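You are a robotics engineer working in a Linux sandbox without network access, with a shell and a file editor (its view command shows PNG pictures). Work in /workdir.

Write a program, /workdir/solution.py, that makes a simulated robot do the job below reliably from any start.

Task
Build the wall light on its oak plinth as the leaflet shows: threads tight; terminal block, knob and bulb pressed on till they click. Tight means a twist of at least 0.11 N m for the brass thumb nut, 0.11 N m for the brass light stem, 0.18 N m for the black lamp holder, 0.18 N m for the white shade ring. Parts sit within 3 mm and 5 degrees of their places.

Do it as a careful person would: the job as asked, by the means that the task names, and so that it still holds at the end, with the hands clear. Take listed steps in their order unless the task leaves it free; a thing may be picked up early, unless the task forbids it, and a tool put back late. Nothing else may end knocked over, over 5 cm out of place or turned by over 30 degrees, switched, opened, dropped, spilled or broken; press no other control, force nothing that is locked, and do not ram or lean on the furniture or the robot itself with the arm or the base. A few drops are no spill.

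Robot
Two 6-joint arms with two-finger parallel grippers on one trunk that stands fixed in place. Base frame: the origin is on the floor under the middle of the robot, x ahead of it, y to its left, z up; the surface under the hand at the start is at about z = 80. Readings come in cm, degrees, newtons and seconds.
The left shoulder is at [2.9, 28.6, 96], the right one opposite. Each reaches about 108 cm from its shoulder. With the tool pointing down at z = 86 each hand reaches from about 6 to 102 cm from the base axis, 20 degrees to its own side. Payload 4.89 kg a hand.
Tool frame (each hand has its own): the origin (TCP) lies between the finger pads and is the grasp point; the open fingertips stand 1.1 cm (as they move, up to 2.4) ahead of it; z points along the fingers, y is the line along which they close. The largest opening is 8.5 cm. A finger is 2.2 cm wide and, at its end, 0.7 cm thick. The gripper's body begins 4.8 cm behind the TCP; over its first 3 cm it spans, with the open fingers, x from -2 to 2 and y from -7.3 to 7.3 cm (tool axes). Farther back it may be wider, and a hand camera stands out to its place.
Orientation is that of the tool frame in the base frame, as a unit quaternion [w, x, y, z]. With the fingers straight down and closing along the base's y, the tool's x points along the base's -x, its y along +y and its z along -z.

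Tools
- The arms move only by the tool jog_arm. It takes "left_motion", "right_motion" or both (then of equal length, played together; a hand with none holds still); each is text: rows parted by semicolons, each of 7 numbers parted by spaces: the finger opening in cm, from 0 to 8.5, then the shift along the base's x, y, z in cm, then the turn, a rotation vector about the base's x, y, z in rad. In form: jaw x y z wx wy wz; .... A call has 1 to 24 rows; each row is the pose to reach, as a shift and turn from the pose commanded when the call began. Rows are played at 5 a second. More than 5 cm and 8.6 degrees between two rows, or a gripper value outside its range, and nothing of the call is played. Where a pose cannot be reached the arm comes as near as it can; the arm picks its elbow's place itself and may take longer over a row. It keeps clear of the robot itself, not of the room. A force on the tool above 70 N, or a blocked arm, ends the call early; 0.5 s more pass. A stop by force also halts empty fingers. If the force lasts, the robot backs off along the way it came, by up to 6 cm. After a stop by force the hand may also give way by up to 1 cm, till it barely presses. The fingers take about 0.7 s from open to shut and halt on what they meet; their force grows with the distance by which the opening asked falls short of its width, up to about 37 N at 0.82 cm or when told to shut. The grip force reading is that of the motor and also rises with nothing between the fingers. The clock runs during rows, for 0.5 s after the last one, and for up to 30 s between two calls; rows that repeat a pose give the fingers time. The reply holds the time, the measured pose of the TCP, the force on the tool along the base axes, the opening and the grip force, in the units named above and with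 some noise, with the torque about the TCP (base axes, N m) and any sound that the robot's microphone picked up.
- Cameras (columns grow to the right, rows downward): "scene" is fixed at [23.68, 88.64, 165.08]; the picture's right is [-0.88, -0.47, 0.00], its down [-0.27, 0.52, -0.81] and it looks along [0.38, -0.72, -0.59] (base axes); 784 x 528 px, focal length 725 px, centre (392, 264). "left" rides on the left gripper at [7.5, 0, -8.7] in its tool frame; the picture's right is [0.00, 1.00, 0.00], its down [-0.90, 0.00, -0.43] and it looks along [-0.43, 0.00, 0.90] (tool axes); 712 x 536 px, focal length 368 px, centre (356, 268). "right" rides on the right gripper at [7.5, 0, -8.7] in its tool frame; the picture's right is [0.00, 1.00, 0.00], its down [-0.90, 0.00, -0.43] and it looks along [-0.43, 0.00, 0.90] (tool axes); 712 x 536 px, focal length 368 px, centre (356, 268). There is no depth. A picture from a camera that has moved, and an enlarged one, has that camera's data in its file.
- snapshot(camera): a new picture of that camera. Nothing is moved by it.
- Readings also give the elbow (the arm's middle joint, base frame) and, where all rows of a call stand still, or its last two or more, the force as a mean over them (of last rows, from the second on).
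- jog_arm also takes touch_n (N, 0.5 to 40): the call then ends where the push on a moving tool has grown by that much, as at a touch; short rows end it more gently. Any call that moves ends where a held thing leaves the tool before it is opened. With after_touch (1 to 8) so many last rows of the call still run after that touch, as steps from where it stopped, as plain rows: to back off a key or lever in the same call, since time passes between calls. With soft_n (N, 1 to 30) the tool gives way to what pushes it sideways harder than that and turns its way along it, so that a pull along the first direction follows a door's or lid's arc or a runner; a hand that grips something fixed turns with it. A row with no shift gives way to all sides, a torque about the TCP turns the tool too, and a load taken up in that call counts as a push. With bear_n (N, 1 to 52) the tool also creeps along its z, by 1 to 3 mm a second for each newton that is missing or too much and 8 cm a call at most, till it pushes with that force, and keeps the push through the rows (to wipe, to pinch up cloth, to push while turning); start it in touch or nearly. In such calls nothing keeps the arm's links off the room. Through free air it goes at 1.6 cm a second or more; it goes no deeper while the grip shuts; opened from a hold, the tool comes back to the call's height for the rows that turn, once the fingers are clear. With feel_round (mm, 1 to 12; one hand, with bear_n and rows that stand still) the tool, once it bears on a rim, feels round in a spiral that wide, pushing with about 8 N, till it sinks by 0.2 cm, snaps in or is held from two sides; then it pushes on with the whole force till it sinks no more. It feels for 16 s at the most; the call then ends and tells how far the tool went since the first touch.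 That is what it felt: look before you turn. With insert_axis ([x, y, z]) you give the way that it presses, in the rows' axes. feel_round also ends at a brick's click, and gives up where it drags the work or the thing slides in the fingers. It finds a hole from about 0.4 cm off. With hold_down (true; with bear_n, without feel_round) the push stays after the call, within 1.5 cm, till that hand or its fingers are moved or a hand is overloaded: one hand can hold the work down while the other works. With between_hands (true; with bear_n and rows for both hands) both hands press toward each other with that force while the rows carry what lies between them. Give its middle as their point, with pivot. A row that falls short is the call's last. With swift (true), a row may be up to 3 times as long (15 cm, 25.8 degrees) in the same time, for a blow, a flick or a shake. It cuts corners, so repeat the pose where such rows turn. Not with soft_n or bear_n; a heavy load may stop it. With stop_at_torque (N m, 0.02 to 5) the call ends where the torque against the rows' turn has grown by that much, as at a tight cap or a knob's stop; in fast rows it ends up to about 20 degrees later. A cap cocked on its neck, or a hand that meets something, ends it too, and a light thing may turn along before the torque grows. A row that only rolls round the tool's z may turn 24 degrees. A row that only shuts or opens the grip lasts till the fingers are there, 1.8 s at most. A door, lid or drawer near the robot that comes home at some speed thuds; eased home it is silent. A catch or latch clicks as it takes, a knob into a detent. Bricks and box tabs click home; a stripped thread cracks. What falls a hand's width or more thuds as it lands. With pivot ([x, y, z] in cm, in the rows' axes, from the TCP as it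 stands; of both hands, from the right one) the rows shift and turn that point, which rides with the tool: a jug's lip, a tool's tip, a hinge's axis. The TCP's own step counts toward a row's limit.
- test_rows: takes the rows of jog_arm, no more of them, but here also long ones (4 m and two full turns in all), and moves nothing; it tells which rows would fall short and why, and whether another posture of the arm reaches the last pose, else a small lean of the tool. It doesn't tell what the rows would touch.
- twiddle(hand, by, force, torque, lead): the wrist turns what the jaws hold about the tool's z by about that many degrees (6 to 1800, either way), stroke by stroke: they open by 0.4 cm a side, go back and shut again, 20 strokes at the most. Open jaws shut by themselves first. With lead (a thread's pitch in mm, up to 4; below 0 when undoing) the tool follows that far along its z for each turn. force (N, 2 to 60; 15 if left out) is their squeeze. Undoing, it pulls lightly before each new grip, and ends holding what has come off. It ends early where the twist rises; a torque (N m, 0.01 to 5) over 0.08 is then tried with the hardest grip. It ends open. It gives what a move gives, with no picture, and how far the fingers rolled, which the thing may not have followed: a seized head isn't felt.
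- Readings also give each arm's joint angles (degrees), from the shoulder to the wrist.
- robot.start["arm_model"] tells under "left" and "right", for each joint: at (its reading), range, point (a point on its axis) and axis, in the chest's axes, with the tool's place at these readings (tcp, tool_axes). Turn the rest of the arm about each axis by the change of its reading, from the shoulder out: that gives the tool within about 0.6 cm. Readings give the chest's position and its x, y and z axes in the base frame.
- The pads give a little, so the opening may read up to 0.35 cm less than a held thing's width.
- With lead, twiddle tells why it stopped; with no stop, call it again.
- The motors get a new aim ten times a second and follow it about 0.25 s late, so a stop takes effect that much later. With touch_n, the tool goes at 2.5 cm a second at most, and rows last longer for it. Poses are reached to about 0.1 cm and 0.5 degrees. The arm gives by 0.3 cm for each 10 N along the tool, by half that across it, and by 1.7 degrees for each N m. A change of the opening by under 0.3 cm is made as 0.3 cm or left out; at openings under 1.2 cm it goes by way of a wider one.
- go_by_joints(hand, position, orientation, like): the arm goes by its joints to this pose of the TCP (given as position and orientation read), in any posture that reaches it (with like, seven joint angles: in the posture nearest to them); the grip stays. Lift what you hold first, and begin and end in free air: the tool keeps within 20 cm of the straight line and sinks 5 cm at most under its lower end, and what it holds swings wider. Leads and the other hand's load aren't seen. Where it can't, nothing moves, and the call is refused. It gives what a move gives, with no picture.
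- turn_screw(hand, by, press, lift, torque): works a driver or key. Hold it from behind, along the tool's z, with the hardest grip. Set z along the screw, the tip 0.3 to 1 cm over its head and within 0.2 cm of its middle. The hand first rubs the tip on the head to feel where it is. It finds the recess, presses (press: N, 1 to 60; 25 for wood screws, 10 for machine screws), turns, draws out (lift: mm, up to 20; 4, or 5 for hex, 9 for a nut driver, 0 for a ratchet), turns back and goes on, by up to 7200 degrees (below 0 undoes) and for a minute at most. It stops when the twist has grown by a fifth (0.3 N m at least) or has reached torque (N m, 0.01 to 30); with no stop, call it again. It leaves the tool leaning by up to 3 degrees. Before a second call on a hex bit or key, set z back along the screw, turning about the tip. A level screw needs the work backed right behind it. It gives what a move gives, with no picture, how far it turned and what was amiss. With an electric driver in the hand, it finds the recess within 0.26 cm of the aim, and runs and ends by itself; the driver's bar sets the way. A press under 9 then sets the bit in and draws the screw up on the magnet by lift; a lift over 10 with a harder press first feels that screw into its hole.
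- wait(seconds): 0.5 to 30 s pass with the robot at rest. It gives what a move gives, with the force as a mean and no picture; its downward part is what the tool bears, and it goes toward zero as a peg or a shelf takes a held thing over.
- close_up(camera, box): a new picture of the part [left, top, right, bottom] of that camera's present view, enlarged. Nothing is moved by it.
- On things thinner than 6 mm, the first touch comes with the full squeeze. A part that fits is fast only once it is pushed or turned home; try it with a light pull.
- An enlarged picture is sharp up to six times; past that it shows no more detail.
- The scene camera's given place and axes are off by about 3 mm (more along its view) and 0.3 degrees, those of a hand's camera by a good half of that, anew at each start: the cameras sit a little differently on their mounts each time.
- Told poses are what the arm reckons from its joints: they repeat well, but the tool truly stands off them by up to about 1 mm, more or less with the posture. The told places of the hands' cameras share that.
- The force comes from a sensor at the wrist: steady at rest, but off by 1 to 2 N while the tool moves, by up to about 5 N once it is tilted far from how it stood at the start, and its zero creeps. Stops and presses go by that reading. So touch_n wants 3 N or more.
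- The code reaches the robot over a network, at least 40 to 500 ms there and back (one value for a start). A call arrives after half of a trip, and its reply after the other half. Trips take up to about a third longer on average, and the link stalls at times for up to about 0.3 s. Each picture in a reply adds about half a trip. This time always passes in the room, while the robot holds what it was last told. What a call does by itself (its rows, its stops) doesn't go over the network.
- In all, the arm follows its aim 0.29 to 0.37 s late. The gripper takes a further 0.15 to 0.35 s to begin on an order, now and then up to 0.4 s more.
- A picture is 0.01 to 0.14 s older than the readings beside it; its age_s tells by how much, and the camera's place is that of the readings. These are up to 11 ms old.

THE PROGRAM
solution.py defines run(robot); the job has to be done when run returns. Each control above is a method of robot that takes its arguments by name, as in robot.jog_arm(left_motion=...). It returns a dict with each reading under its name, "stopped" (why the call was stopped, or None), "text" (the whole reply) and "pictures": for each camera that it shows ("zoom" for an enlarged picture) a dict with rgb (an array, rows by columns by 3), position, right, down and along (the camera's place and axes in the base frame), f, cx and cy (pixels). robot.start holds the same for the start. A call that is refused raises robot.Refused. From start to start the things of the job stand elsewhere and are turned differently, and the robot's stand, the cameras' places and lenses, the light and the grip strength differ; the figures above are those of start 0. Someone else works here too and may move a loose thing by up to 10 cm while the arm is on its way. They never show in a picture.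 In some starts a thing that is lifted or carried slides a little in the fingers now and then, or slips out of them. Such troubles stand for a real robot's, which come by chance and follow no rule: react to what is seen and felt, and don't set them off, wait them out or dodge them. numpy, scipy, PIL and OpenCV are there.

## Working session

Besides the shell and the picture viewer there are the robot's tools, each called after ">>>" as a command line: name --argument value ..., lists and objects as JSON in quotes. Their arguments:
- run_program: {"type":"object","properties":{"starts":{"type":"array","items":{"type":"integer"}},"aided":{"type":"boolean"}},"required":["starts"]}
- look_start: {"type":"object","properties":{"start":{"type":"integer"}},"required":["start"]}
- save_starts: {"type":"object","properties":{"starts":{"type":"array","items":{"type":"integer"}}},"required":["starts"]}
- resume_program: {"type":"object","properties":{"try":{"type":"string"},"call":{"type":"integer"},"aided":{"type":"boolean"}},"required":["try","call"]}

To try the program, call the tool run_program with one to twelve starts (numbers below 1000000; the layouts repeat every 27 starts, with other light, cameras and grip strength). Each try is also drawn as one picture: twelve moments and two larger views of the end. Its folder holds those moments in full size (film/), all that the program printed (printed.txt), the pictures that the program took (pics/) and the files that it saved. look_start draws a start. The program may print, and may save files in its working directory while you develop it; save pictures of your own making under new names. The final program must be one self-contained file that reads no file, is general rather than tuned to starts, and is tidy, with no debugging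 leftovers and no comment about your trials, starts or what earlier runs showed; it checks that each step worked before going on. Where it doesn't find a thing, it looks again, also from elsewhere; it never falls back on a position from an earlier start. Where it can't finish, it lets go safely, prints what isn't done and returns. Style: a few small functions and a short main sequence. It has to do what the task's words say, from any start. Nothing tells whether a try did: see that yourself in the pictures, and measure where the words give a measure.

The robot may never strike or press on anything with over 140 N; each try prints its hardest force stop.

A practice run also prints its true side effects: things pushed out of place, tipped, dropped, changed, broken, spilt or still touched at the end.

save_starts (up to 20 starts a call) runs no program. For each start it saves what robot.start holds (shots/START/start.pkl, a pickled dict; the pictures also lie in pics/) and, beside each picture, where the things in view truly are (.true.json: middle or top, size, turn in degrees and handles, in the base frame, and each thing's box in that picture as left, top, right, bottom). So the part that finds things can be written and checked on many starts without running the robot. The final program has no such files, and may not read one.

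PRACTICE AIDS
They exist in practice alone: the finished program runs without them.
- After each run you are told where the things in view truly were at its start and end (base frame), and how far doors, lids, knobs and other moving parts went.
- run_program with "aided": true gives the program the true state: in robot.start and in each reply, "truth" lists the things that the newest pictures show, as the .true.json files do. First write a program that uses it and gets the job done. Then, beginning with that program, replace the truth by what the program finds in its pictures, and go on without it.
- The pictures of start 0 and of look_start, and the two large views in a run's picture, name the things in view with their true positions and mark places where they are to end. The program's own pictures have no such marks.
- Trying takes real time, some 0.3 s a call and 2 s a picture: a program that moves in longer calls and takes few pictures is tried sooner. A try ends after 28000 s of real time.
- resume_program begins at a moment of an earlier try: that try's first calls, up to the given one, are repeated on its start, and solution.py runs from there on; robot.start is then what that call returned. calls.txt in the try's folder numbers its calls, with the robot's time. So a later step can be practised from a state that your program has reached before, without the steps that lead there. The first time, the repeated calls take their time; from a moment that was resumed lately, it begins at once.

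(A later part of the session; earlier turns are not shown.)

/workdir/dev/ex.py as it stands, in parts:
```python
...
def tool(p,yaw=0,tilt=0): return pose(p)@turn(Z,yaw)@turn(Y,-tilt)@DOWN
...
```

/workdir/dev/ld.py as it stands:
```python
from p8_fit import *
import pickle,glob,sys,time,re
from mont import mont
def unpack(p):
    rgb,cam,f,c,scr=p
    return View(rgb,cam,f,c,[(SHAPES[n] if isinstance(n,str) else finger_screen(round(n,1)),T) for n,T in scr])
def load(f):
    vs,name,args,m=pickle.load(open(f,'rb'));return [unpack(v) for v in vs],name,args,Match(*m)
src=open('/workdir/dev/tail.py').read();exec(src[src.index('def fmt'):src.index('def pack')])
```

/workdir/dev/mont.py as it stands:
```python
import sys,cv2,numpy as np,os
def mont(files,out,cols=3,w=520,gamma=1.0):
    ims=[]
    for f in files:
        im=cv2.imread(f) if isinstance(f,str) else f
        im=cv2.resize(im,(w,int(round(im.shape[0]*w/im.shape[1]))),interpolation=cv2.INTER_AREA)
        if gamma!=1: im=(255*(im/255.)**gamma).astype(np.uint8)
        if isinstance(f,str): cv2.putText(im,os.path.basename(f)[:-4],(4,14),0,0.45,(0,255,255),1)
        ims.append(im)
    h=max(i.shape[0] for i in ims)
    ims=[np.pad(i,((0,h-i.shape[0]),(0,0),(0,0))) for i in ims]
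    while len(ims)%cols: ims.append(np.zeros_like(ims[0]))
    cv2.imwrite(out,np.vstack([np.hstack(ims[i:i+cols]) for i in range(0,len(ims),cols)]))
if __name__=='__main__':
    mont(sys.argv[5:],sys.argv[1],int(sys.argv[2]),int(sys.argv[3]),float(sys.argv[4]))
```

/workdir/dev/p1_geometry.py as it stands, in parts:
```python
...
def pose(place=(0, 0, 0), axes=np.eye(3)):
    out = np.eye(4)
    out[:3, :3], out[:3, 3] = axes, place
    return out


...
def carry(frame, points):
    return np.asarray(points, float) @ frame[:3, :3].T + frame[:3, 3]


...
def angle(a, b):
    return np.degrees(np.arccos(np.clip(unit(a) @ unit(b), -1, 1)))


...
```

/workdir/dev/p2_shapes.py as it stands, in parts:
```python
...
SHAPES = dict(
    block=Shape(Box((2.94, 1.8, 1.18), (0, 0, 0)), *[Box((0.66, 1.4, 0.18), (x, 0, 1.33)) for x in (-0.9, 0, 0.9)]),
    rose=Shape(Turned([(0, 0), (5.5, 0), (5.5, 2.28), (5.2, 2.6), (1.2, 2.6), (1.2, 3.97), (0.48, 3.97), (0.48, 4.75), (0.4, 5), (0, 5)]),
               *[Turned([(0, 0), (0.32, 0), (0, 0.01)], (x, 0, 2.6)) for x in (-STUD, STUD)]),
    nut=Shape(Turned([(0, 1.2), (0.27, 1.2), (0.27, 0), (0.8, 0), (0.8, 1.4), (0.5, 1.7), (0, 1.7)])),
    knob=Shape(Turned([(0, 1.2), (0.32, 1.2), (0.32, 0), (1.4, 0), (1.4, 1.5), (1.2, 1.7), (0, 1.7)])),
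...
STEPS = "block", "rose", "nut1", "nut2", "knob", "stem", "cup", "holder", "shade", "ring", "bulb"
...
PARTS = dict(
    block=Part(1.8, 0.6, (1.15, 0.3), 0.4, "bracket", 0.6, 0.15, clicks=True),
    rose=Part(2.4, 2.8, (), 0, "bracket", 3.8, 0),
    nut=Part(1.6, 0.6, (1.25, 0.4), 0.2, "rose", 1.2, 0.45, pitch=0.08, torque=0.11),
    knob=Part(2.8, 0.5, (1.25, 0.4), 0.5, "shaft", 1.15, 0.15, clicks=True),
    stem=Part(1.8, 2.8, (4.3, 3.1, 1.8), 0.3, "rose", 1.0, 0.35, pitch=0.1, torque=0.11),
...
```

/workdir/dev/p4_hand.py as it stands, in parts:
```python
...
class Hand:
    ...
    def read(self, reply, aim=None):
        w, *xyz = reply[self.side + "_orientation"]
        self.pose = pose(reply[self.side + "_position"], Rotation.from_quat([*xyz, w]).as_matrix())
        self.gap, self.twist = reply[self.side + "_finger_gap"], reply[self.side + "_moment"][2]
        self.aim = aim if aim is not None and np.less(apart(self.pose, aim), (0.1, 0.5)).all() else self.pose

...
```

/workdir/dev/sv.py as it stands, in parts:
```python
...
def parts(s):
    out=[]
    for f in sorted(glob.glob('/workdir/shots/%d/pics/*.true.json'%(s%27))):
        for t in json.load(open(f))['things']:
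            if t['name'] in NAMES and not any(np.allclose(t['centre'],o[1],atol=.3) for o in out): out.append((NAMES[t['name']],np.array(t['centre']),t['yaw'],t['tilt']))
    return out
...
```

>>> run_program --starts '[137,143,144,147,150,154,153,141,152,149,155,157]'

```text
start 137: the program ran to its end; ended at 152 s after 82 calls; force stops 0; side effects: none; picture: runs/015_start137/film.png
truly, at the start (base frame, cm): brass cover rose middle [89.6, 21.2, 83.4], turned 84.0 degrees; brass gallery cup middle [78.0, 34.2, 80.6], turned -127.0 degrees; green enamel shade middle [88.8, -21.7, 82.4], turned 100.0 degrees; lever terminal block middle [66.5, 5.2, 81.4], turned 6.0 degrees; brass thumb nut middle [69.9, 9.9, 81.7], turned 97.0 degrees; brass thumb nut middle [66.1, 26.5, 80.8], turned 7.0 degrees; black dimmer knob middle [59.4, -6.6, 80.8], turned 70.0 degrees; brass light stem middle [90.9, 40.3, 80.9], turned -117.0 degrees; black lamp holder middle [70.2, -10.6, 83.1], turned 31.0 degrees; white shade ring middle [67.3, -25.8, 81.5], turned -66.0 degrees; opal globe bulb middle [60.4, -21.2, 81.9], turned -127.0 degrees; oak moulding middle [72.0, -44.0, 84.0], turned -90.0 degrees; green block battery middle [79.0, -38.0, 80.8], turned -90.0 degrees; smoke detector test button middle [84.8, -43.0, 83.4], slid to -0.0 (shut 0.0, open 0.4); glue gun switch middle [80.0, -62.0, 94.9], turned to -8.0 degrees (shut -8.0, open 8.0); grey block battery middle [89.0, -43.0, 83.9], turned -90.0 degrees
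truly, at the end (base frame, cm): brass cover rose middle [89.6, 21.2, 83.4], turned 84.0 degrees; brass gallery cup middle [78.0, 34.2, 80.6], turned -127.0 degrees; green enamel shade middle [88.8, -21.7, 82.4], turned 100.0 degrees; lever terminal block middle [66.5, 5.2, 81.4], turned 6.0 degrees; brass thumb nut middle [69.9, 9.9, 81.7], turned 97.0 degrees; brass thumb nut middle [66.1, 26.5, 80.8], turned 7.0 degrees; black dimmer knob middle [59.4, -6.6, 80.8], turned 70.0 degrees; brass light stem middle [90.9, 40.3, 80.9], turned -117.0 degrees; black lamp holder middle [70.2, -10.6, 83.1], turned 31.0 degrees; opal globe bulb middle [60.4, -21.2, 81.9], turned -127.0 degrees; oak light plinth middle [81.0, 0.0, 83.9], turned -90.0 degrees; wall light kit board middle [81.0, 0.0, 81.0], turned -90.0 degrees
truly, parts that move: smoke detector test button slides from 0 (shut) to 4 (open) mm: -0 at the start, -0 to -0 on the way, -0 at the end; glue gun switch turns from -8 (shut) to 8 (open) degrees: -8 at the start, -8 to -8 on the way, -8 at the end; drill driver chuck turns from 0 (shut) to 360 (open) degrees: -0 at the start, -0 to -0 on the way, -0 at the end; drill driver trigger slides from 0 (shut) to 8 (open) mm: -0 at the start, -0 to -0 on the way, -0 at the end; drill driver direction switch slides from 0 (shut) to 8 (open) mm: 0 at the start, 0 to 0 on the way, 0 at the end; drill driver battery release button slides from 0 (shut) to 4 (open) mm: -0 at the start, -0 to -0 on the way, -0 at the end; arbor press lever turns from 0 (shut) to 100 (open) degrees: -0 at the start, -0 to -0 on the way, -0 at the end; arbor press ram slides from 0 (shut) to 40 (open) mm: -0 at the start, -0 to -0 on the way, -0 at the end

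start 143: the program ran to its end; ended at 156 s after 82 calls; force stops 0; side effects: none; picture: runs/015_start143/film.png
truly, at the start (base frame, cm): brass cover rose middle [91.8, 9.8, 83.4], turned 127.0 degrees; brass gallery cup middle [79.6, 22.6, 81.2], turned -179.0 degrees; green enamel shade middle [90.5, -31.5, 82.4], turned -90.0 degrees; lever terminal block middle [73.2, -2.5, 81.6], turned 172.0 degrees; brass thumb nut middle [84.2, 20.7, 81.7], turned -159.0 degrees; brass thumb nut middle [66.2, 15.4, 80.8], turned 148.0 degrees; black dimmer knob middle [68.1, -20.7, 80.8], turned 102.0 degrees; brass light stem middle [79.1, 2.5, 81.8], turned -173.0 degrees; black lamp holder middle [76.5, -24.0, 83.1], turned -90.0 degrees; white shade ring middle [71.6, -40.6, 81.2], turned -108.0 degrees; opal globe bulb middle [69.5, -32.2, 82.1], turned 26.0 degrees; oak moulding middle [77.0, -54.0, 84.0], turned -90.0 degrees; green block battery middle [84.0, -48.0, 80.8], turned -90.0 degrees; smoke detector test button middle [89.8, -53.0, 83.4], slid to -0.0 (shut 0.0, open 0.4); smoke detector middle [92.0, -53.0, 81.5], turned -90.0 degrees; grey block battery middle [94.0, -53.0, 83.9], turned -90.0 degrees
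truly, at the end (base frame, cm): brass cover rose middle [91.8, 9.8, 83.4], turned 127.0 degrees; brass gallery cup middle [79.6, 22.6, 81.2], turned -179.0 degrees; green enamel shade middle [90.5, -31.5, 82.4], turned -90.0 degrees; lever terminal block middle [73.2, -2.5, 81.6], turned 172.0 degrees; brass thumb nut middle [84.2, 20.7, 81.7], turned -159.0 degrees; brass thumb nut middle [66.2, 15.4, 80.8], turned 148.0 degrees; brass light stem middle [79.1, 2.5, 81.8], turned -173.0 degrees; drill driver chuck middle [93.7, 31.0, 100.7], turned to -0.0 degrees (shut 0.0, open 360.0); oak light plinth middle [86.0, -10.0, 83.9], turned -90.0 degrees; wall light kit board middle [86.0, -10.0, 81.0], turned -90.0 degrees; drill driver battery release button middle [100.6, 31.0, 83.8], slid to -0.0 (shut 0.0, open 0.4); blue crew t-shirt middle [89.0, 46.3, 84.5], its own corners (two of the hem, then the upper outer ends) [[78.2, 45.5, 80.8], [90.0, 46.9, 80.1], [78.7, 39.8, 80.1], [81.7, 52.2, 80.1]], the middle of its top edge [101.7, 43.1, 80.3], 11% lying open; drill driver trigger middle [103.2, 31.0, 95.9], slid to -0.0 (shut 0.0, open 0.8); drill driver battery middle [106.5, 31.0, 82.6], turned 90.0 degrees; drill driver middle [104.5, 31.0, 94.4], turned 90.0 degrees; laser level middle [112.9, 20.0, 84.2], turned -90.0 degrees
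truly, parts that move: smoke detector test button slides from 0 (shut) to 4 (open) mm: -0 at the start, -0 to -0 on the way, -0 at the end; drill driver chuck turns from 0 (shut) to 360 (open) degrees: -0 at the start, -0 to -0 on the way, -0 at the end; drill driver trigger slides from 0 (shut) to 8 (open) mm: -0 at the start, -0 to -0 on the way, -0 at the end; drill driver battery release button slides from 0 (shut) to 4 (open) mm: -0 at the start, -0 to -0 on the way, -0 at the end; drill driver direction switch slides from 0 (shut) to 8 (open) mm: 0 at the start, 0 to 0 on the way, 0 at the end; arbor press ram slides from 0 (shut) to 40 (open) mm: -0 at the start, -0 to -0 on the way, -0 at the end; arbor press lever turns from 0 (shut) to 100 (open) degrees: -0 at the start, -0 to -0 on the way, -0 at the end; glue gun switch turns from -8 (shut) to 8 (open) degrees: -8 at the start, -8 to -8 on the way, -8 at the end

start 144: the program ran to its end; ended at 150 s after 82 calls; force stops 0; side effects: none; picture: runs/015_start144/film.png
truly, at the start (base frame, cm): brass cover rose middle [89.0, 28.2, 83.4], turned -8.0 degrees; brass gallery cup middle [70.9, 28.4, 81.2], turned 179.0 degrees; green enamel shade middle [90.5, -11.5, 82.4], turned -90.0 degrees; lever terminal block middle [74.1, 17.2, 81.6], turned 51.0 degrees; brass thumb nut middle [80.4, 33.8, 81.7], turned 123.0 degrees; brass thumb nut middle [64.4, 36.1, 80.8], turned -72.0 degrees; black dimmer knob middle [74.3, 3.9, 81.7], turned -139.0 degrees; brass light stem middle [85.3, 43.4, 81.2], turned 88.0 degrees; black lamp holder middle [68.5, 0.2, 82.2], turned -65.0 degrees; white shade ring middle [71.3, -23.8, 80.6], turned 178.0 degrees; opal globe bulb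 middle [65.4, -13.6, 81.9], turned 93.0 degrees; drill driver chuck middle [93.7, 51.0, 100.7], turned to -0.0 degrees (shut 0.0, open 360.0); oak moulding middle [77.0, -34.0, 84.0], turned -90.0 degrees; oak light plinth middle [86.0, 10.0, 83.9], turned -90.0 degrees; wall light kit board middle [86.0, 10.0, 81.0], turned -90.0 degrees; green block battery middle [84.0, -28.0, 80.8], turned -90.0 degrees
truly, at the end (base frame, cm): brass cover rose middle [89.0, 28.2, 83.4], turned -8.0 degrees; brass gallery cup middle [70.9, 28.4, 81.2], turned 179.0 degrees; green enamel shade middle [90.5, -11.5, 82.4], turned -90.0 degrees; lever terminal block middle [74.1, 17.2, 81.6], turned 51.0 degrees; brass thumb nut middle [80.4, 33.8, 81.7], turned 123.0 degrees; brass thumb nut middle [64.4, 36.1, 80.8], turned -72.0 degrees; black dimmer knob middle [74.3, 3.9, 81.7], turned -139.0 degrees; brass light stem middle [85.3, 43.4, 81.2], turned 88.0 degrees; black lamp holder middle [68.5, 0.2, 82.2], turned -65.0 degrees; white shade ring middle [71.3, -23.8, 80.6], turned 178.0 degrees; opal globe bulb middle [65.4, -13.6, 81.9], turned 93.0 degrees; green block battery middle [84.0, -28.0, 80.8], turned -90.0 degrees; oak moulding middle [77.0, -34.0, 84.0], turned -90.0 degrees; oak light plinth middle [86.0, 10.0, 83.9], turned -90.0 degrees; wall light kit board middle [86.0, 10.0, 81.0], turned -90.0 degrees; smoke detector test button middle [89.8, -33.0, 83.4], slid to -0.0 (shut 0.0, open 0.4)
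truly, parts that move: drill driver chuck turns from 0 (shut) to 360 (open) degrees: -0 at the start, -0 to -0 on the way, -0 at the end; drill driver trigger slides from 0 (shut) to 8 (open) mm: -0 at the start, -0 to -0 on the way, -0 at the end; drill driver direction switch slides from 0 (shut) to 8 (open) mm: 0 at the start, 0 to 0 on the way, 0 at the end; glue gun switch turns from -8 (shut) to 8 (open) degrees: -8 at the start, -8 to -8 on the way, -8 at the end; arbor press lever turns from 0 (shut) to 100 (open) degrees: -0 at the start, -0 to -0 on the way, -0 at the end; smoke detector test button slides from 0 (shut) to 4 (open) mm: -0 at the start, -0 to -0 on the way, -0 at the end; glue gun trigger slides from 0 (shut) to 12 (open) mm: -0 at the start, -0 to -0 on the way, -0 at the end; arbor press ram slides from 0 (shut) to 40 (open) mm: -0 at the start, -0 to -0 on the way, -0 at the end

start 147: the program ran to its end; ended at 139 s after 82 calls; force stops 0; side effects: none; picture: runs/015_start147/film.png
truly, at the start (base frame, cm): brass cover rose middle [87.7, 6.9, 83.4], turned -179.0 degrees; brass gallery cup middle [73.8, 6.5, 81.5], turned -5.0 degrees; green enamel shade middle [85.5, -31.5, 82.4], turned -90.0 degrees; lever terminal block middle [65.2, 8.8, 80.9], turned -95.0 degrees; brass thumb nut middle [85.7, 16.6, 81.7], turned 99.0 degrees; brass thumb nut middle [69.0, 23.4, 80.8], turned 153.0 degrees; black dimmer knob middle [69.2, -5.8, 81.7], turned 67.0 degrees; brass light stem middle [74.5, 11.0, 81.8], turned 37.0 degrees; black lamp holder middle [67.8, -14.2, 83.1], turned -72.0 degrees; white shade ring middle [71.4, -41.9, 81.2], turned 91.0 degrees; opal globe bulb middle [61.1, -33.8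, 81.9], turned 126.0 degrees; oak moulding middle [72.0, -54.0, 84.0], turned -90.0 degrees; green block battery middle [79.0, -48.0, 80.8], turned -90.0 degrees; smoke detector test button middle [84.8, -53.0, 83.4], slid to -0.0 (shut 0.0, open 0.4); grey block battery middle [89.0, -53.0, 83.9], turned -90.0 degrees; smoke detector middle [87.0, -53.0, 81.5], turned -90.0 degrees
truly, at the end (base frame, cm): brass cover rose middle [87.7, 6.9, 83.4], turned -179.0 degrees; brass gallery cup middle [73.8, 6.5, 81.5], turned -5.0 degrees; green enamel shade middle [85.5, -31.5, 82.4], turned -90.0 degrees; lever terminal block middle [64.6, 15.5, 80.9], turned -96.0 degrees; brass thumb nut middle [85.7, 16.6, 81.7], turned 99.0 degrees; brass thumb nut middle [69.0, 23.4, 80.8], turned 153.0 degrees; black dimmer knob middle [69.2, -5.8, 81.7], turned 67.0 degrees; brass light stem middle [74.5, 11.0, 81.8], turned 37.0 degrees; drill driver chuck middle [88.7, 31.0, 100.7], turned to -0.0 degrees (shut 0.0, open 360.0); blue crew t-shirt middle [84.0, 46.3, 84.5], its own corners (two of the hem, then the upper outer ends) [[73.2, 45.5, 80.8], [85.0, 46.9, 80.1], [73.7, 39.8, 80.1], [76.7, 52.2, 80.1]], the middle of its top edge [96.7, 43.1, 80.3], 11% lying open; drill driver battery release button middle [95.6, 31.0, 83.8], slid to -0.0 (shut 0.0, open 0.4); drill driver trigger middle [98.2, 31.0, 95.9], slid to -0.0 (shut 0.0, open 0.8); drill driver battery middle [101.5, 31.0, 82.6], turned 90.0 degrees; drill driver middle [99.5, 31.0, 94.4], turned 90.0 degrees; laser level middle [107.9, 20.0, 84.2], turned -90.0 degrees; oak light plinth middle [81.0, -10.0, 83.9], turned -90.0 degrees
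truly, parts that move: smoke detector test button slides from 0 (shut) to 4 (open) mm: -0 at the start, -0 to -0 on the way, -0 at the end; drill driver chuck turns from 0 (shut) to 360 (open) degrees: -0 at the start, -0 to -0 on the way, -0 at the end; drill driver trigger slides from 0 (shut) to 8 (open) mm: -0 at the start, -0 to -0 on the way, -0 at the end; drill driver battery release button slides from 0 (shut) to 4 (open) mm: -0 at the start, -0 to -0 on the way, -0 at the end; drill driver direction switch slides from 0 (shut) to 8 (open) mm: 0 at the start, 0 to 0 on the way, 0 at the end; arbor press lever turns from 0 (shut) to 100 (open) degrees: -0 at the start, -0 to -0 on the way, -0 at the end; arbor press ram slides from 0 (shut) to 40 (open) mm: -0 at the start, -0 to -0 on the way, -0 at the end; glue gun switch turns from -8 (shut) to 8 (open) degrees: -8 at the start, -8 to -8 on the way, -8 at the end

start 150: the program ran to its end; ended at 153 s after 82 calls; force stops 0; side effects: none; picture: runs/015_start150/film.png
truly, at the start (base frame, cm): brass cover rose middle [88.9, 32.0, 83.4], turned 82.0 degrees; brass gallery cup middle [67.3, 29.3, 81.5], turned -71.0 degrees; green enamel shade middle [87.6, -13.2, 82.4], turned 78.0 degrees; lever terminal block middle [68.8, 17.2, 81.6], turned 22.0 degrees; brass thumb nut middle [82.8, 43.3, 80.8], turned -2.0 degrees; brass thumb nut middle [65.2, 36.7, 80.8], turned -94.0 degrees; black dimmer knob middle [56.4, 5.6, 80.8], turned 77.0 degrees; brass light stem middle [68.2, 22.6, 81.8], turned -64.0 degrees; black lamp holder middle [67.5, -1.8, 83.1], turned 51.0 degrees; white shade ring middle [71.6, -19.8, 81.5], turned -44.0 degrees; opal globe bulb middle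 [57.5, -11.4, 81.9], turned -135.0 degrees; oak moulding middle [72.0, -34.0, 84.0], turned -90.0 degrees; green block battery middle [79.0, -28.0, 80.8], turned -90.0 degrees; smoke detector test button middle [84.8, -33.0, 83.4], slid to -0.0 (shut 0.0, open 0.4); glue gun switch middle [80.0, -52.0, 94.9], turned to -8.0 degrees (shut -8.0, open 8.0); glue gun trigger middle [79.1, -50.5, 88.5], slid to -0.0 (shut 0.0, open 1.2)
truly, at the end (base frame, cm): brass cover rose middle [81.6, 28.1, 83.4], turned 81.0 degrees; brass gallery cup middle [67.3, 29.3, 81.5], turned -71.0 degrees; green enamel shade middle [87.6, -13.2, 82.4], turned 78.0 degrees; lever terminal block middle [68.8, 17.2, 81.6], turned 22.0 degrees; brass thumb nut middle [82.8, 43.3, 80.8], turned -2.0 degrees; brass thumb nut middle [65.2, 36.7, 80.8], turned -94.0 degrees; black dimmer knob middle [56.4, 5.6, 80.8], turned 77.0 degrees; brass light stem middle [68.2, 22.6, 81.8], turned -64.0 degrees; black lamp holder middle [67.5, -1.8, 83.1], turned 51.0 degrees; opal globe bulb middle [57.5, -11.4, 81.9], turned -135.0 degrees; arbor press ram middle [102.5, -23.0, 99.0], slid to -0.0 (shut 0.0, open 4.0); dowel joint block middle [102.5, -23.0, 85.0], turned -90.0 degrees; green block battery middle [79.0, -28.0, 80.8], turned -90.0 degrees; oak light plinth middle [81.0, 10.0, 83.9], turned -90.0 degrees; grey block battery middle [89.0, -33.0, 83.9], turned -90.0 degrees; wall light kit board middle [81.0, 10.0, 81.0], turned -90.0 degrees
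truly, parts that move: smoke detector test button slides from 0 (shut) to 4 (open) mm: -0 at the start, -0 to -0 on the way, -0 at the end; glue gun switch turns from -8 (shut) to 8 (open) degrees: -8 at the start, -8 to -8 on the way, -8 at the end; glue gun trigger slides from 0 (shut) to 12 (open) mm: -0 at the start, -0 to -0 on the way, -0 at the end; drill driver chuck turns from 0 (shut) to 360 (open) degrees: -0 at the start, -0 to -0 on the way, -0 at the end; drill driver trigger slides from 0 (shut) to 8 (open) mm: -0 at the start, -0 to -0 on the way, -0 at the end; drill driver direction switch slides from 0 (shut) to 8 (open) mm: 0 at the start, 0 to 0 on the way, 0 at the end; laser level switch turns from -8 (shut) to 8 (open) degrees: -8 at the start, -8 to -8 on the way, -8 at the end; drill driver battery release button slides from 0 (shut) to 4 (open) mm: -0 at the start, -0 to -0 on the way, -0 at the end

start 154: the program ran to its end; ended at 136 s after 82 calls; force stops 0; side effects: none; picture: runs/015_start154/film.png
truly, at the start (base frame, cm): brass cover rose middle [84.6, 14.3, 83.4], turned 9.0 degrees; brass gallery cup middle [79.1, 27.3, 81.2], turned 28.0 degrees; green enamel shade middle [90.5, -26.5, 82.4], turned -90.0 degrees; lever terminal block middle [69.6, 10.9, 80.9], turned 96.0 degrees; brass thumb nut middle [76.0, 15.0, 81.7], turned -90.0 degrees; brass thumb nut middle [62.4, 23.4, 80.8], turned -1.0 degrees; black dimmer knob middle [71.4, -10.6, 81.5], turned 13.0 degrees; brass light stem middle [87.9, 23.3, 81.8], turned -179.0 degrees; black lamp holder middle [74.0, -3.9, 83.1], turned -33.0 degrees; white shade ring middle [63.2, -32.4, 80.6], turned -47.0 degrees; opal globe bulb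 middle [68.7, -22.5, 81.9], turned 77.0 degrees; oak moulding middle [77.0, -49.0, 84.0], turned -90.0 degrees; green block battery middle [84.0, -43.0, 80.8], turned -90.0 degrees
truly, at the end (base frame, cm): brass cover rose middle [84.6, 14.3, 83.4], turned 9.0 degrees; brass gallery cup middle [79.1, 27.3, 81.2], turned 28.0 degrees; green enamel shade middle [90.5, -26.5, 82.4], turned -90.0 degrees; lever terminal block middle [69.6, 10.9, 80.9], turned 96.0 degrees; brass thumb nut middle [76.0, 15.0, 81.7], turned -90.0 degrees; brass thumb nut middle [62.4, 23.4, 80.8], turned -1.0 degrees; black dimmer knob middle [71.4, -10.6, 81.5], turned 13.0 degrees; brass light stem middle [87.9, 23.3, 81.8], turned -179.0 degrees; black lamp holder middle [74.0, -3.9, 83.1], turned -33.0 degrees; opal globe bulb middle [68.7, -22.5, 81.9], turned 77.0 degrees; drill driver chuck middle [93.7, 36.0, 100.7], turned to -0.0 degrees (shut 0.0, open 360.0); blue crew t-shirt middle [89.0, 51.3, 84.5], its own corners (two of the hem, then the upper outer ends) [[78.2, 50.5, 80.8], [90.0, 51.9, 80.1], [78.7, 44.8, 80.1], [81.7, 57.2, 80.1]], the middle of its top edge [101.7, 48.1, 80.3], 11% lying open; drill driver battery release button middle [100.6, 36.0, 83.8], slid to -0.0 (shut 0.0, open 0.4); oak light plinth middle [86.0, -5.0, 83.9], turned -90.0 degrees; wall light kit board middle [86.0, -5.0, 81.0], turned -90.0 degrees; drill driver trigger middle [103.2, 36.0, 95.9], slid to -0.0 (shut 0.0, open 0.8)
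truly, parts that move: drill driver chuck turns from 0 (shut) to 360 (open) degrees: -0 at the start, -0 to -0 on the way, -0 at the end; drill driver trigger slides from 0 (shut) to 8 (open) mm: -0 at the start, -0 to -0 on the way, -0 at the end; drill driver direction switch slides from 0 (shut) to 8 (open) mm: 0 at the start, 0 to 0 on the way, 0 at the end; arbor press lever turns from 0 (shut) to 100 (open) degrees: -0 at the start, -0 to -0 on the way, -0 at the end; arbor press ram slides from 0 (shut) to 40 (open) mm: -0 at the start, -0 to -0 on the way, -0 at the end; glue gun switch turns from -8 (shut) to 8 (open) degrees: -8 at the start, -8 to -8 on the way, -8 at the end; smoke detector test button slides from 0 (shut) to 4 (open) mm: -0 at the start, -0 to -0 on the way, -0 at the end; glue gun trigger slides from 0 (shut) to 12 (open) mm: -0 at the start, -0 to -0 on the way, -0 at the end

start 153: the program ran to its end; ended at 152 s after 82 calls; force stops 0; side effects: none; picture: runs/015_start153/film.png
truly, at the start (base frame, cm): brass cover rose middle [83.5, 17.9, 83.4], turned 177.0 degrees; brass gallery cup middle [83.8, 30.6, 81.5], turned -125.0 degrees; green enamel shade middle [89.1, -23.3, 82.4], turned -69.0 degrees; lever terminal block middle [74.5, 11.8, 81.6], turned -121.0 degrees; brass thumb nut middle [78.5, 34.0, 80.8], turned -95.0 degrees; brass thumb nut middle [61.7, 24.9, 80.8], turned 47.0 degrees; black dimmer knob middle [76.2, -12.9, 81.7], turned 143.0 degrees; brass light stem middle [92.2, 30.3, 81.8], turned -125.0 degrees; black lamp holder middle [73.3, 3.3, 83.1], turned 12.0 degrees; white shade ring middle [76.5, -26.5, 81.5], turned -90.0 degrees; opal globe bulb middle [62.4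, -20.7, 81.9], turned -73.0 degrees; drill driver chuck middle [93.7, 41.0, 100.7], turned to -0.0 degrees (shut 0.0, open 360.0)
truly, at the end (base frame, cm): brass cover rose middle [91.5, 20.1, 83.4], turned 178.0 degrees; brass gallery cup middle [83.8, 30.6, 81.5], turned -125.0 degrees; green enamel shade middle [89.1, -23.3, 82.4], turned -69.0 degrees; lever terminal block middle [74.5, 11.8, 81.6], turned -121.0 degrees; brass thumb nut middle [78.5, 34.0, 80.8], turned -95.0 degrees; brass thumb nut middle [61.7, 24.9, 80.8], turned 47.0 degrees; black dimmer knob middle [76.2, -12.9, 81.7], turned 143.0 degrees; brass light stem middle [92.2, 30.3, 81.8], turned -125.0 degrees; black lamp holder middle [73.3, 3.3, 83.1], turned 12.0 degrees; white shade ring middle [76.5, -26.5, 81.5], turned -90.0 degrees; opal globe bulb middle [62.4, -20.7, 81.9], turned -73.0 degrees; oak light plinth middle [86.0, 0.0, 83.9], turned -90.0 degrees; wall light kit board middle [86.0, 0.0, 81.0], turned -90.0 degrees; oak moulding middle [77.0, -44.0, 84.0], turned -90.0 degrees; smoke detector test button middle [89.8, -43.0, 83.4], slid to -0.0 (shut 0.0, open 0.4); wall light leaflet middle [112.4, 1.5, 93.3], turned -93.0 degrees
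truly, parts that move: drill driver chuck turns from 0 (shut) to 360 (open) degrees: -0 at the start, -0 to -0 on the way, -0 at the end; drill driver trigger slides from 0 (shut) to 8 (open) mm: -0 at the start, -0 to -0 on the way, -0 at the end; drill driver direction switch slides from 0 (shut) to 8 (open) mm: 0 at the start, 0 to 0 on the way, 0 at the end; glue gun switch turns from -8 (shut) to 8 (open) degrees: -8 at the start, -8 to -8 on the way, -8 at the end; arbor press lever turns from 0 (shut) to 100 (open) degrees: -0 at the start, -0 to -0 on the way, -0 at the end; arbor press ram slides from 0 (shut) to 40 (open) mm: -0 at the start, -0 to -0 on the way, -0 at the end; glue gun trigger slides from 0 (shut) to 12 (open) mm: -0 at the start, -0 to -0 on the way, -0 at the end; smoke detector test button slides from 0 (shut) to 4 (open) mm: -0 at the start, -0 to -0 on the way, -0 at the end

start 141: the program ran to its end; ended at 156 s after 82 calls; force stops 0; side effects: none; picture: runs/015_start141/film.png
truly, at the start (base frame, cm): brass cover rose middle [88.8, 22.1, 83.4], turned 75.0 degrees; brass gallery cup middle [93.1, 33.4, 81.5], turned -38.0 degrees; green enamel shade middle [90.5, -16.5, 82.4], turned -90.0 degrees; lever terminal block middle [71.3, 19.6, 81.3], turned 3.0 degrees; brass thumb nut middle [72.3, 13.0, 81.7], turned -126.0 degrees; brass thumb nut middle [74.0, 32.7, 81.7], turned 2.0 degrees; black dimmer knob middle [70.8, -3.5, 81.3], turned -137.0 degrees; brass light stem middle [74.7, 38.7, 81.2], turned -21.0 degrees; black lamp holder middle [74.8, 5.8, 83.1], turned -96.0 degrees; white shade ring middle [71.1, -27.1, 81.1], turned 71.0 degrees; opal globe bulb middle [65.5, -11.3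, 81.9], turned 107.0 degrees; oak moulding middle [77.0, -39.0, 84.0], turned -90.0 degrees; green block battery middle [84.0, -33.0, 80.8], turned -90.0 degrees
truly, at the end (base frame, cm): brass cover rose middle [88.8, 22.1, 83.4], turned 75.0 degrees; brass gallery cup middle [93.1, 33.4, 81.5], turned -38.0 degrees; green enamel shade middle [90.5, -16.5, 82.4], turned -90.0 degrees; lever terminal block middle [71.3, 19.6, 81.3], turned 3.0 degrees; brass thumb nut middle [72.3, 13.0, 81.7], turned -126.0 degrees; brass thumb nut middle [74.0, 32.7, 81.7], turned 2.0 degrees; black dimmer knob middle [70.8, -3.5, 81.3], turned -137.0 degrees; brass light stem middle [74.7, 38.7, 81.2], turned -21.0 degrees; black lamp holder middle [74.8, 5.8, 83.1], turned -96.0 degrees; opal globe bulb middle [65.5, -11.3, 81.9], turned 107.0 degrees; oak light plinth middle [86.0, 5.0, 83.9], turned -90.0 degrees; wall light kit board middle [86.0, 5.0, 81.0], turned -90.0 degrees; green block battery middle [84.0, -33.0, 80.8], turned -90.0 degrees; wall light leaflet middle [114.1, 1.7, 93.3], turned -90.0 degrees; smoke detector test button middle [89.8, -38.0, 83.4], slid to -0.0 (shut 0.0, open 0.4); smoke detector middle [92.0, -38.0, 81.5], turned -90.0 degrees
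truly, parts that move: drill driver chuck turns from 0 (shut) to 360 (open) degrees: -0 at the start, -0 to -0 on the way, -0 at the end; drill driver trigger slides from 0 (shut) to 8 (open) mm: -0 at the start, -0 to -0 on the way, -0 at the end; drill driver direction switch slides from 0 (shut) to 8 (open) mm: 0 at the start, 0 to 0 on the way, 0 at the end; glue gun switch turns from -8 (shut) to 8 (open) degrees: -8 at the start, -8 to -8 on the way, -8 at the end; glue gun trigger slides from 0 (shut) to 12 (open) mm: -0 at the start, -0 to -0 on the way, -0 at the end; arbor press lever turns from 0 (shut) to 100 (open) degrees: -0 at the start, -0 to -0 on the way, -0 at the end; arbor press ram slides from 0 (shut) to 40 (open) mm: -0 at the start, -0 to -0 on the way, -0 at the end; smoke detector test button slides from 0 (shut) to 4 (open) mm: -0 at the start, -0 to -0 on the way, -0 at the end

start 152: the program ran to its end; ended at 148 s after 82 calls; force stops 0; side effects: none; picture: runs/015_start152/film.png
truly, at the start (base frame, cm): brass cover rose middle [94.1, 27.9, 83.4], turned -87.0 degrees; brass gallery cup middle [71.3, 11.4, 81.3], turned 82.0 degrees; green enamel shade middle [90.5, -16.5, 82.4], turned -90.0 degrees; lever terminal block middle [76.7, 22.4, 81.6], turned -70.0 degrees; brass thumb nut middle [85.8, 33.7, 81.7], turned -55.0 degrees; brass thumb nut middle [68.2, 32.9, 80.8], turned -75.0 degrees; black dimmer knob middle [66.3, -3.7, 80.8], turned 148.0 degrees; brass light stem middle [76.3, 12.7, 81.8], turned 52.0 degrees; black lamp holder middle [74.9, 0.8, 83.1], turned -36.0 degrees; white shade ring middle [71.8, -25.2, 81.2], turned 60.0 degrees; opal globe bulb middle [67.9, -13.8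, 81.9], turned -139.0 degrees; drill driver chuck middle [93.7, 46.0, 100.7], turned to -0.0 degrees (shut 0.0, open 360.0)
truly, at the end (base frame, cm): brass cover rose middle [94.1, 27.9, 83.4], turned -87.0 degrees; brass gallery cup middle [71.3, 11.4, 81.3], turned 82.0 degrees; green enamel shade middle [90.5, -16.5, 82.4], turned -90.0 degrees; lever terminal block middle [76.7, 22.4, 81.6], turned -70.0 degrees; brass thumb nut middle [85.8, 33.7, 81.7], turned -55.0 degrees; brass thumb nut middle [68.2, 32.9, 80.8], turned -75.0 degrees; black dimmer knob middle [66.3, -3.7, 80.8], turned 148.0 degrees; brass light stem middle [76.3, 12.7, 81.8], turned 52.0 degrees; black lamp holder middle [74.9, 0.8, 83.1], turned -36.0 degrees; opal globe bulb middle [67.9, -13.8, 81.9], turned -139.0 degrees; oak light plinth middle [86.0, 5.0, 83.9], turned -90.0 degrees; wall light kit board middle [86.0, 5.0, 81.0], turned -90.0 degrees
truly, parts that move: drill driver chuck turns from 0 (shut) to 360 (open) degrees: -0 at the start, -0 to -0 on the way, -0 at the end; drill driver trigger slides from 0 (shut) to 8 (open) mm: -0 at the start, -0 to -0 on the way, -0 at the end; drill driver direction switch slides from 0 (shut) to 8 (open) mm: 0 at the start, 0 to 0 on the way, 0 at the end; glue gun trigger slides from 0 (shut) to 12 (open) mm: -0 at the start, -0 to -0 on the way, -0 at the end; arbor press ram slides from 0 (shut) to 40 (open) mm: -0 at the start, -0 to -0 on the way, -0 at the end; smoke detector test button slides from 0 (shut) to 4 (open) mm: -0 at the start, -0 to -0 on the way, -0 at the end; glue gun switch turns from -8 (shut) to 8 (open) degrees: -8 at the start, -8 to -8 on the way, -8 at the end; arbor press lever turns from 0 (shut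) to 100 (open) degrees: -0 at the start, -0 to -0 on the way, -0 at the end

start 149: the program ran to its end; ended at 133 s after 82 calls; force stops 0; side effects: none; picture: runs/015_start149/film.png
truly, at the start (base frame, cm): brass cover rose middle [91.5, 13.5, 83.4], turned -90.0 degrees; brass gallery cup middle [75.4, 15.2, 81.5], turned -153.0 degrees; green enamel shade middle [90.5, -26.5, 82.4], turned -90.0 degrees; lever terminal block middle [77.9, 7.9, 81.6], turned -117.0 degrees; brass thumb nut middle [93.5, 22.8, 81.7], turned -7.0 degrees; brass thumb nut middle [76.9, 25.3, 81.7], turned -15.0 degrees; black dimmer knob middle [70.6, -7.3, 81.3], turned -143.0 degrees; brass light stem middle [87.8, 27.0, 81.5], turned 27.0 degrees; black lamp holder middle [68.4, -1.4, 81.9], turned -85.0 degrees; white shade ring middle [68.5, -39.8, 80.6], turned 0.0 degrees; opal globe bulb middle [76.5, -25.2, 84.1], turned -90.0 degrees; oak moulding middle [77.0, -49.0, 84.0], turned -90.0 degrees; green block battery middle [84.0, -43.0, 80.8], turned -90.0 degrees; smoke detector test button middle [89.8, -48.0, 83.4], slid to -0.0 (shut 0.0, open 0.4); oak light plinth middle [86.0, -5.0, 83.9], turned -90.0 degrees; grey block battery middle [94.0, -48.0, 83.9], turned -90.0 degrees
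truly, at the end (base frame, cm): brass cover rose middle [91.5, 13.5, 83.4], turned -90.0 degrees; brass gallery cup middle [75.4, 15.2, 81.5], turned -153.0 degrees; green enamel shade middle [90.5, -26.5, 82.4], turned -90.0 degrees; lever terminal block middle [77.9, 7.9, 81.6], turned -117.0 degrees; brass thumb nut middle [93.5, 22.8, 81.7], turned -7.0 degrees; brass thumb nut middle [76.9, 25.3, 81.7], turned -15.0 degrees; black dimmer knob middle [70.6, -7.3, 81.3], turned -143.0 degrees; brass light stem middle [87.8, 27.0, 81.5], turned 27.0 degrees; black lamp holder middle [68.4, -1.4, 81.9], turned -85.0 degrees; white shade ring middle [68.5, -39.8, 80.6], turned 0.0 degrees; opal globe bulb middle [76.5, -25.2, 84.1], turned -90.0 degrees; oak light plinth middle [86.0, -5.0, 83.9], turned -90.0 degrees; wall light kit board middle [86.0, -5.0, 81.0], turned -90.0 degrees; drill driver chuck middle [93.7, 36.0, 100.7], turned to -0.0 degrees (shut 0.0, open 360.0); drill driver battery release button middle [100.6, 36.0, 83.8], slid to -0.0 (shut 0.0, open 0.4); wall light leaflet middle [111.9, -4.4, 93.3], turned -90.0 degrees
truly, parts that move: smoke detector test button slides from 0 (shut) to 4 (open) mm: -0 at the start, -0 to -0 on the way, -0 at the end; drill driver chuck turns from 0 (shut) to 360 (open) degrees: -0 at the start, -0 to -0 on the way, -0 at the end; drill driver battery release button slides from 0 (shut) to 4 (open) mm: -0 at the start, -0 to -0 on the way, -0 at the end; drill driver trigger slides from 0 (shut) to 8 (open) mm: -0 at the start, -0 to -0 on the way, -0 at the end; arbor press lever turns from 0 (shut) to 100 (open) degrees: -0 at the start, -0 to -0 on the way, -0 at the end; arbor press ram slides from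 0 (shut) to 40 (open) mm: -0 at the start, -0 to -0 on the way, -0 at the end; glue gun switch turns from -8 (shut) to 8 (open) degrees: -8 at the start, -8 to -8 on the way, -8 at the end; laser level switch turns from -8 (shut) to 8 (open) degrees: -8 at the start, -8 to -8 on the way, -8 at the end

start 155: the program ran to its end; ended at 157 s after 82 calls; force stops 0; side effects: none; picture: runs/015_start155/film.png
truly, at the start (base frame, cm): brass cover rose middle [86.5, 13.5, 83.4], turned -90.0 degrees; brass gallery cup middle [76.7, 18.9, 81.5], turned 161.0 degrees; green enamel shade middle [85.5, -26.5, 82.4], turned -90.0 degrees; lever terminal block middle [66.0, 1.0, 81.2], turned 178.0 degrees; brass thumb nut middle [84.8, 22.3, 81.7], turned 129.0 degrees; brass thumb nut middle [72.5, 27.6, 80.8], turned 179.0 degrees; black dimmer knob middle [62.8, -15.5, 80.8], turned -129.0 degrees; brass light stem middle [69.0, 16.9, 81.8], turned 84.0 degrees; black lamp holder middle [68.8, -4.8, 83.1], turned 111.0 degrees; white shade ring middle [54.0, -32.0, 80.6], turned -15.0 degrees; opal globe bulb middle [71.5, -25.2, 84.1], turned -90.0 degrees; drill driver chuck middle [88.7, 36.0, 100.7], turned to -0.0 degrees (shut 0.0, open 360.0); oak moulding middle [72.0, -49.0, 84.0], turned -90.0 degrees; green block battery middle [79.0, -43.0, 80.8], turned -90.0 degrees; oak light plinth middle [81.0, -5.0, 83.9], turned -90.0 degrees; wall light kit board middle [81.0, -5.0, 81.0], turned -90.0 degrees
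truly, at the end (base frame, cm): brass cover rose middle [86.5, 13.5, 83.4], turned -90.0 degrees; brass gallery cup middle [76.7, 18.9, 81.5], turned 161.0 degrees; green enamel shade middle [85.5, -26.5, 82.4], turned -90.0 degrees; lever terminal block middle [66.0, 1.0, 81.2], turned 178.0 degrees; brass thumb nut middle [84.8, 22.3, 81.7], turned 129.0 degrees; brass thumb nut middle [72.5, 27.6, 80.8], turned 179.0 degrees; black dimmer knob middle [62.8, -15.5, 80.8], turned -129.0 degrees; brass light stem middle [69.0, 16.9, 81.8], turned 84.0 degrees; black lamp holder middle [68.8, -4.8, 83.1], turned 111.0 degrees; oak light plinth middle [81.0, -5.0, 83.9], turned -90.0 degrees; wall light kit board middle [81.0, -5.0, 81.0], turned -90.0 degrees; wall light leaflet middle [106.4, -3.9, 93.3], turned -90.0 degrees; green block battery middle [79.0, -43.0, 80.8], turned -90.0 degrees; drill driver chuck middle [88.7, 36.0, 100.7], turned to -0.0 degrees (shut 0.0, open 360.0)
truly, parts that move: drill driver chuck turns from 0 (shut) to 360 (open) degrees: -0 at the start, -0 to -0 on the way, -0 at the end; drill driver trigger slides from 0 (shut) to 8 (open) mm: -0 at the start, -0 to -0 on the way, -0 at the end; drill driver direction switch slides from 0 (shut) to 8 (open) mm: 0 at the start, 0 to 0 on the way, 0 at the end; arbor press lever turns from 0 (shut) to 100 (open) degrees: -0 at the start, -0 to -0 on the way, -0 at the end; arbor press ram slides from 0 (shut) to 40 (open) mm: -0 at the start, -0 to -0 on the way, -0 at the end; glue gun switch turns from -8 (shut) to 8 (open) degrees: -8 at the start, -8 to -8 on the way, -8 at the end; smoke detector test button slides from 0 (shut) to 4 (open) mm: -0 at the start, -0 to -0 on the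 way, -0 at the end; drill driver battery release button slides from 0 (shut) to 4 (open) mm: -0 at the start, -0 to -0 on the way, -0 at the end

start 157: the program ran to its end; ended at 148 s after 82 calls; force stops 0; side effects: none; picture: runs/015_start157/film.png
truly, at the start (base frame, cm): brass cover rose middle [91.6, 27.2, 83.4], turned -14.0 degrees; brass gallery cup middle [82.5, 38.1, 81.1], turned -101.0 degrees; green enamel shade middle [90.5, -16.5, 82.4], turned -90.0 degrees; lever terminal block middle [81.2, 26.2, 81.6], turned 142.0 degrees; brass thumb nut middle [74.4, 14.3, 81.7], turned -25.0 degrees; brass thumb nut middle [69.7, 32.6, 80.8], turned 54.0 degrees; black dimmer knob middle [62.5, -7.0, 80.8], turned 39.0 degrees; brass light stem middle [81.0, 18.1, 81.8], turned -142.0 degrees; black lamp holder middle [68.1, 4.8, 81.9], turned 96.0 degrees; white shade ring middle [71.2, -21.3, 81.2], turned 165.0 degrees; opal globe bulb middle [76.5, -15.2, 84.1], turned -90.0 degrees; oak moulding middle [77.0, -39.0, 84.0], turned -90.0 degrees; oak light plinth middle [86.0, 5.0, 83.9], turned -90.0 degrees
truly, at the end (base frame, cm): brass cover rose middle [91.6, 27.2, 83.4], turned -14.0 degrees; brass gallery cup middle [82.5, 38.1, 81.1], turned -101.0 degrees; green enamel shade middle [90.5, -16.5, 82.4], turned -90.0 degrees; lever terminal block middle [81.2, 26.2, 81.6], turned 142.0 degrees; brass thumb nut middle [74.4, 14.3, 81.7], turned -25.0 degrees; brass thumb nut middle [69.7, 32.6, 80.8], turned 54.0 degrees; black dimmer knob middle [62.5, -7.0, 80.8], turned 39.0 degrees; brass light stem middle [81.0, 18.1, 81.8], turned -142.0 degrees; black lamp holder middle [68.1, 4.8, 81.9],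 turned 96.0 degrees; white shade ring middle [71.2, -21.3, 81.2], turned 165.0 degrees; opal globe bulb middle [76.5, -15.2, 84.1], turned -90.0 degrees; oak light plinth middle [86.0, 5.0, 83.9], turned -90.0 degrees; wall light kit board middle [86.0, 5.0, 81.0], turned -90.0 degrees; green block battery middle [84.0, -33.0, 80.8], turned -90.0 degrees; oak moulding middle [77.0, -39.0, 84.0], turned -90.0 degrees; smoke detector test button middle [89.8, -38.0, 83.4], slid to -0.0 (shut 0.0, open 0.4)
truly, parts that move: drill driver chuck turns from 0 (shut) to 360 (open) degrees: -0 at the start, -0 to -0 on the way, -0 at the end; drill driver direction switch slides from 0 (shut) to 8 (open) mm: 0 at the start, 0 to 0 on the way, 0 at the end; drill driver battery release button slides from 0 (shut) to 4 (open) mm: -0 at the start, -0 to -0 on the way, -0 at the end; glue gun switch turns from -8 (shut) to 8 (open) degrees: -8 at the start, -8 to -8 on the way, -8 at the end; glue gun trigger slides from 0 (shut) to 12 (open) mm: -0 at the start, -0 to -0 on the way, -0 at the end; arbor press lever turns from 0 (shut) to 100 (open) degrees: -0 at the start, -0 to -0 on the way, -0 at the end; arbor press ram slides from 0 (shut) to 40 (open) mm: -0 at the start, -0 to -0 on the way, -0 at the end; smoke detector test button slides from 0 (shut) to 4 (open) mm: -0 at the start, -0 to -0 on the way, -0 at the end
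```

```bash
cd /workdir; cat > dev/t_ex.py <<'E'
from ld import *
from sv import parts
E=[]
for d in sorted(glob.glob('/workdir/runs/015_*')):
    s=int(d.split('start')[1]);tr=parts(s)
    lamp,built,loose,*_=pickle.load(open(sorted(glob.glob(d+'/state*.pkl'))[-1],'rb'))
    log=open(d+'/log.txt').read()
    out=[l for l in log.split('\n') if 'FAIL' in l]
    if len(loose)<11: out.append('missing %s'%[l for l in STEPS if l not in loose])
    for f in sorted(glob.glob(d+'/ov/*identify*.pkl')):
        vs,name,args,m=load(f);mid=carry(m.pose,SHAPES[name].middle)
        t=min((t for t in tr if t[0]==name),key=lambda t:np.linalg.norm(t[1]-mid))
        e=mid-t[1];tool=vs[0].screens[0][1];tilt=angle(m.pose[:3,2],Z)
        if np.linalg.norm(e)>.25 or abs(tilt-t[3])>4 or m.score<.5 or name=='bulb': out.append('%s sc %.2f len %.0f e%s tilt %.0f/%d'%(name,m.score,m.length,e.round(2),tilt,t[3]))
        else: E.append((name,np.r_[e@tool[:3,:3],e,m.score]))
    print(s,s%27,'; '.join(out))
for n in PARTS:
    a=np.array([e for k,e in E if k==n])
    if len(a): print(n,len(a),a.mean(0).round(2),a.std(0).round(2))
a=np.array([e for k,e in E]);print(a.mean(0).round(3),a.std(0).round(3))
E
cd dev; OMP_NUM_THREADS=1 python3 t_ex.py
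```

```text
137 2 bulb sc 0.76 len 30 e[ 0.22 -0.92 -0.62] tilt 11/67
141 6 bulb sc 0.66 len 33 e[ 0.97 -0.48 -0.1 ] tilt 55/67
143 8 bulb sc 0.67 len 36 e[-0.09 -0.81 -0.34] tilt 55/81
144 9 bulb sc 0.85 len 28 e[ 0.64 -0.48 -0.23] tilt 48/67
147 12 #45 t86 r162 FAIL block it is not where it was seen; block sc 0.20 len 39 e[ 1.13  0.69 -0.59] tilt 96/90; bulb sc 0.76 len 30 e[ 1.18 -0.58 -0.26] tilt 54/67
149 14 bulb sc 0.94 len 28 e[ 0.22 -0.34  0.12] tilt 26/0; block sc 0.61 len 69 e[-0.04 -0.01  0.27] tilt 1/0
150 15 #65 t122 r248 FAIL rose it is not where it was seen; rose sc 0.08 len 184 e[-1.35 -1.45  0.14] tilt 11/0; bulb sc 0.58 len 44 e[-0.06  0.07 -0.05] tilt 62/67
152 17 bulb sc 0.54 len 46 e[-0.08 -0.03  0.19] tilt 78/67
153 18 #49 t97 r188 FAIL rose it is not where it was seen; rose sc 0.31 len 195 e[-0.03 -0.   -0.02] tilt 1/0; bulb sc 0.84 len 29 e[ 0.25  1.06 -0.31] tilt 43/67
154 19 rose sc 0.47 len 195 e[-0.01  0.14 -0.09] tilt 0/0; bulb sc 0.77 len 31 e[ 0.59 -0.95 -0.17] tilt 54/67
155 20 bulb sc 0.94 len 28 e[ 0.54 -0.25  0.11] tilt 41/0
157 22 bulb sc 0.94 len 28 e[0.23 0.27 0.02] tilt 27/0
block 10 [ 0.06 -0.02 -0.14 -0.06 -0.02  0.14  0.64] [0.05 0.03 0.05 0.05 0.04 0.05 0.04]
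rose 9 [ 0.02 -0.01  0.02 -0.01 -0.01 -0.02  0.58] [0.04 0.07 0.03 0.05 0.07 0.03 0.03]
nut 24 [ 0.03  0.   -0.04 -0.02  0.    0.04  0.81] [0.04 0.05 0.04 0.04 0.05 0.04 0.02]
knob 12 [ 0.03 -0.   -0.04 -0.03 -0.    0.04  0.7 ] [0.03 0.05 0.04 0.03 0.06 0.04 0.06]
stem 12 [ 0.01  0.    0.03 -0.02  0.01 -0.03  0.65] [0.06 0.05 0.05 0.05 0.06 0.05 0.05]
cup 12 [ 0.03  0.02  0.   -0.03  0.02 -0.    0.74] [0.05 0.06 0.06 0.05 0.06 0.06 0.04]
holder 12 [ 0.03  0.   -0.02 -0.02  0.    0.02  0.64] [0.03 0.05 0.05 0.04 0.05 0.05 0.05]
shade 12 [ 0.03 -0.02 -0.02 -0.03 -0.02  0.02  0.74] [0.03 0.05 0.05 0.03 0.05 0.05 0.06]
ring 12 [ 0.02  0.01 -0.02 -0.02  0.01  0.01  0.62] [0.03 0.05 0.05 0.04 0.05 0.05 0.05]
[ 0.028 -0.001 -0.025 -0.026 -0.001  0.025  0.699] [0.044 0.053 0.063 0.043 0.055 0.064 0.088]
```

```bash
cd /workdir; python3 dev/mont.py /tmp/v/b.jpg 3 500 1 $(for s in 137 141 143 144 147 150 152 153 154; do ls runs/015_start$s/ov/*identify_bulb.jpg; done); python3 - <<'E'
import json,glob
for f in glob.glob('/workdir/shots/0/pics/*.true.json')[:1]:
    for t in json.load(open(f))['things']:
        print(t['name'],t.get('size'))
E
```

```text
brass cover rose [11.0, 11.0, 5.0]
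brass gallery cup [4.4, 4.4, 1.3]
green enamel shade [14.4, 14.0, 3.0]
lever terminal block [3.0, 1.8, 1.4]
brass thumb nut [1.6, 1.6, 1.7]
brass thumb nut [1.6, 1.6, 1.7]
black dimmer knob [2.8, 2.8, 1.7]
brass light stem [1.8, 1.8, 6.7]
black lamp holder [4.0, 3.9, 4.5]
white shade ring [4.2, 4.2, 1.2]
opal globe bulb [4.5, 4.5, 6.4]
oak moulding [12.0, 7.0, 8.0]
green block battery [4.6, 2.6, 1.7]
drill driver chuck None
grey block battery [4.6, 2.6, 1.7]
smoke detector [11.0, 11.0, 3.0]
```

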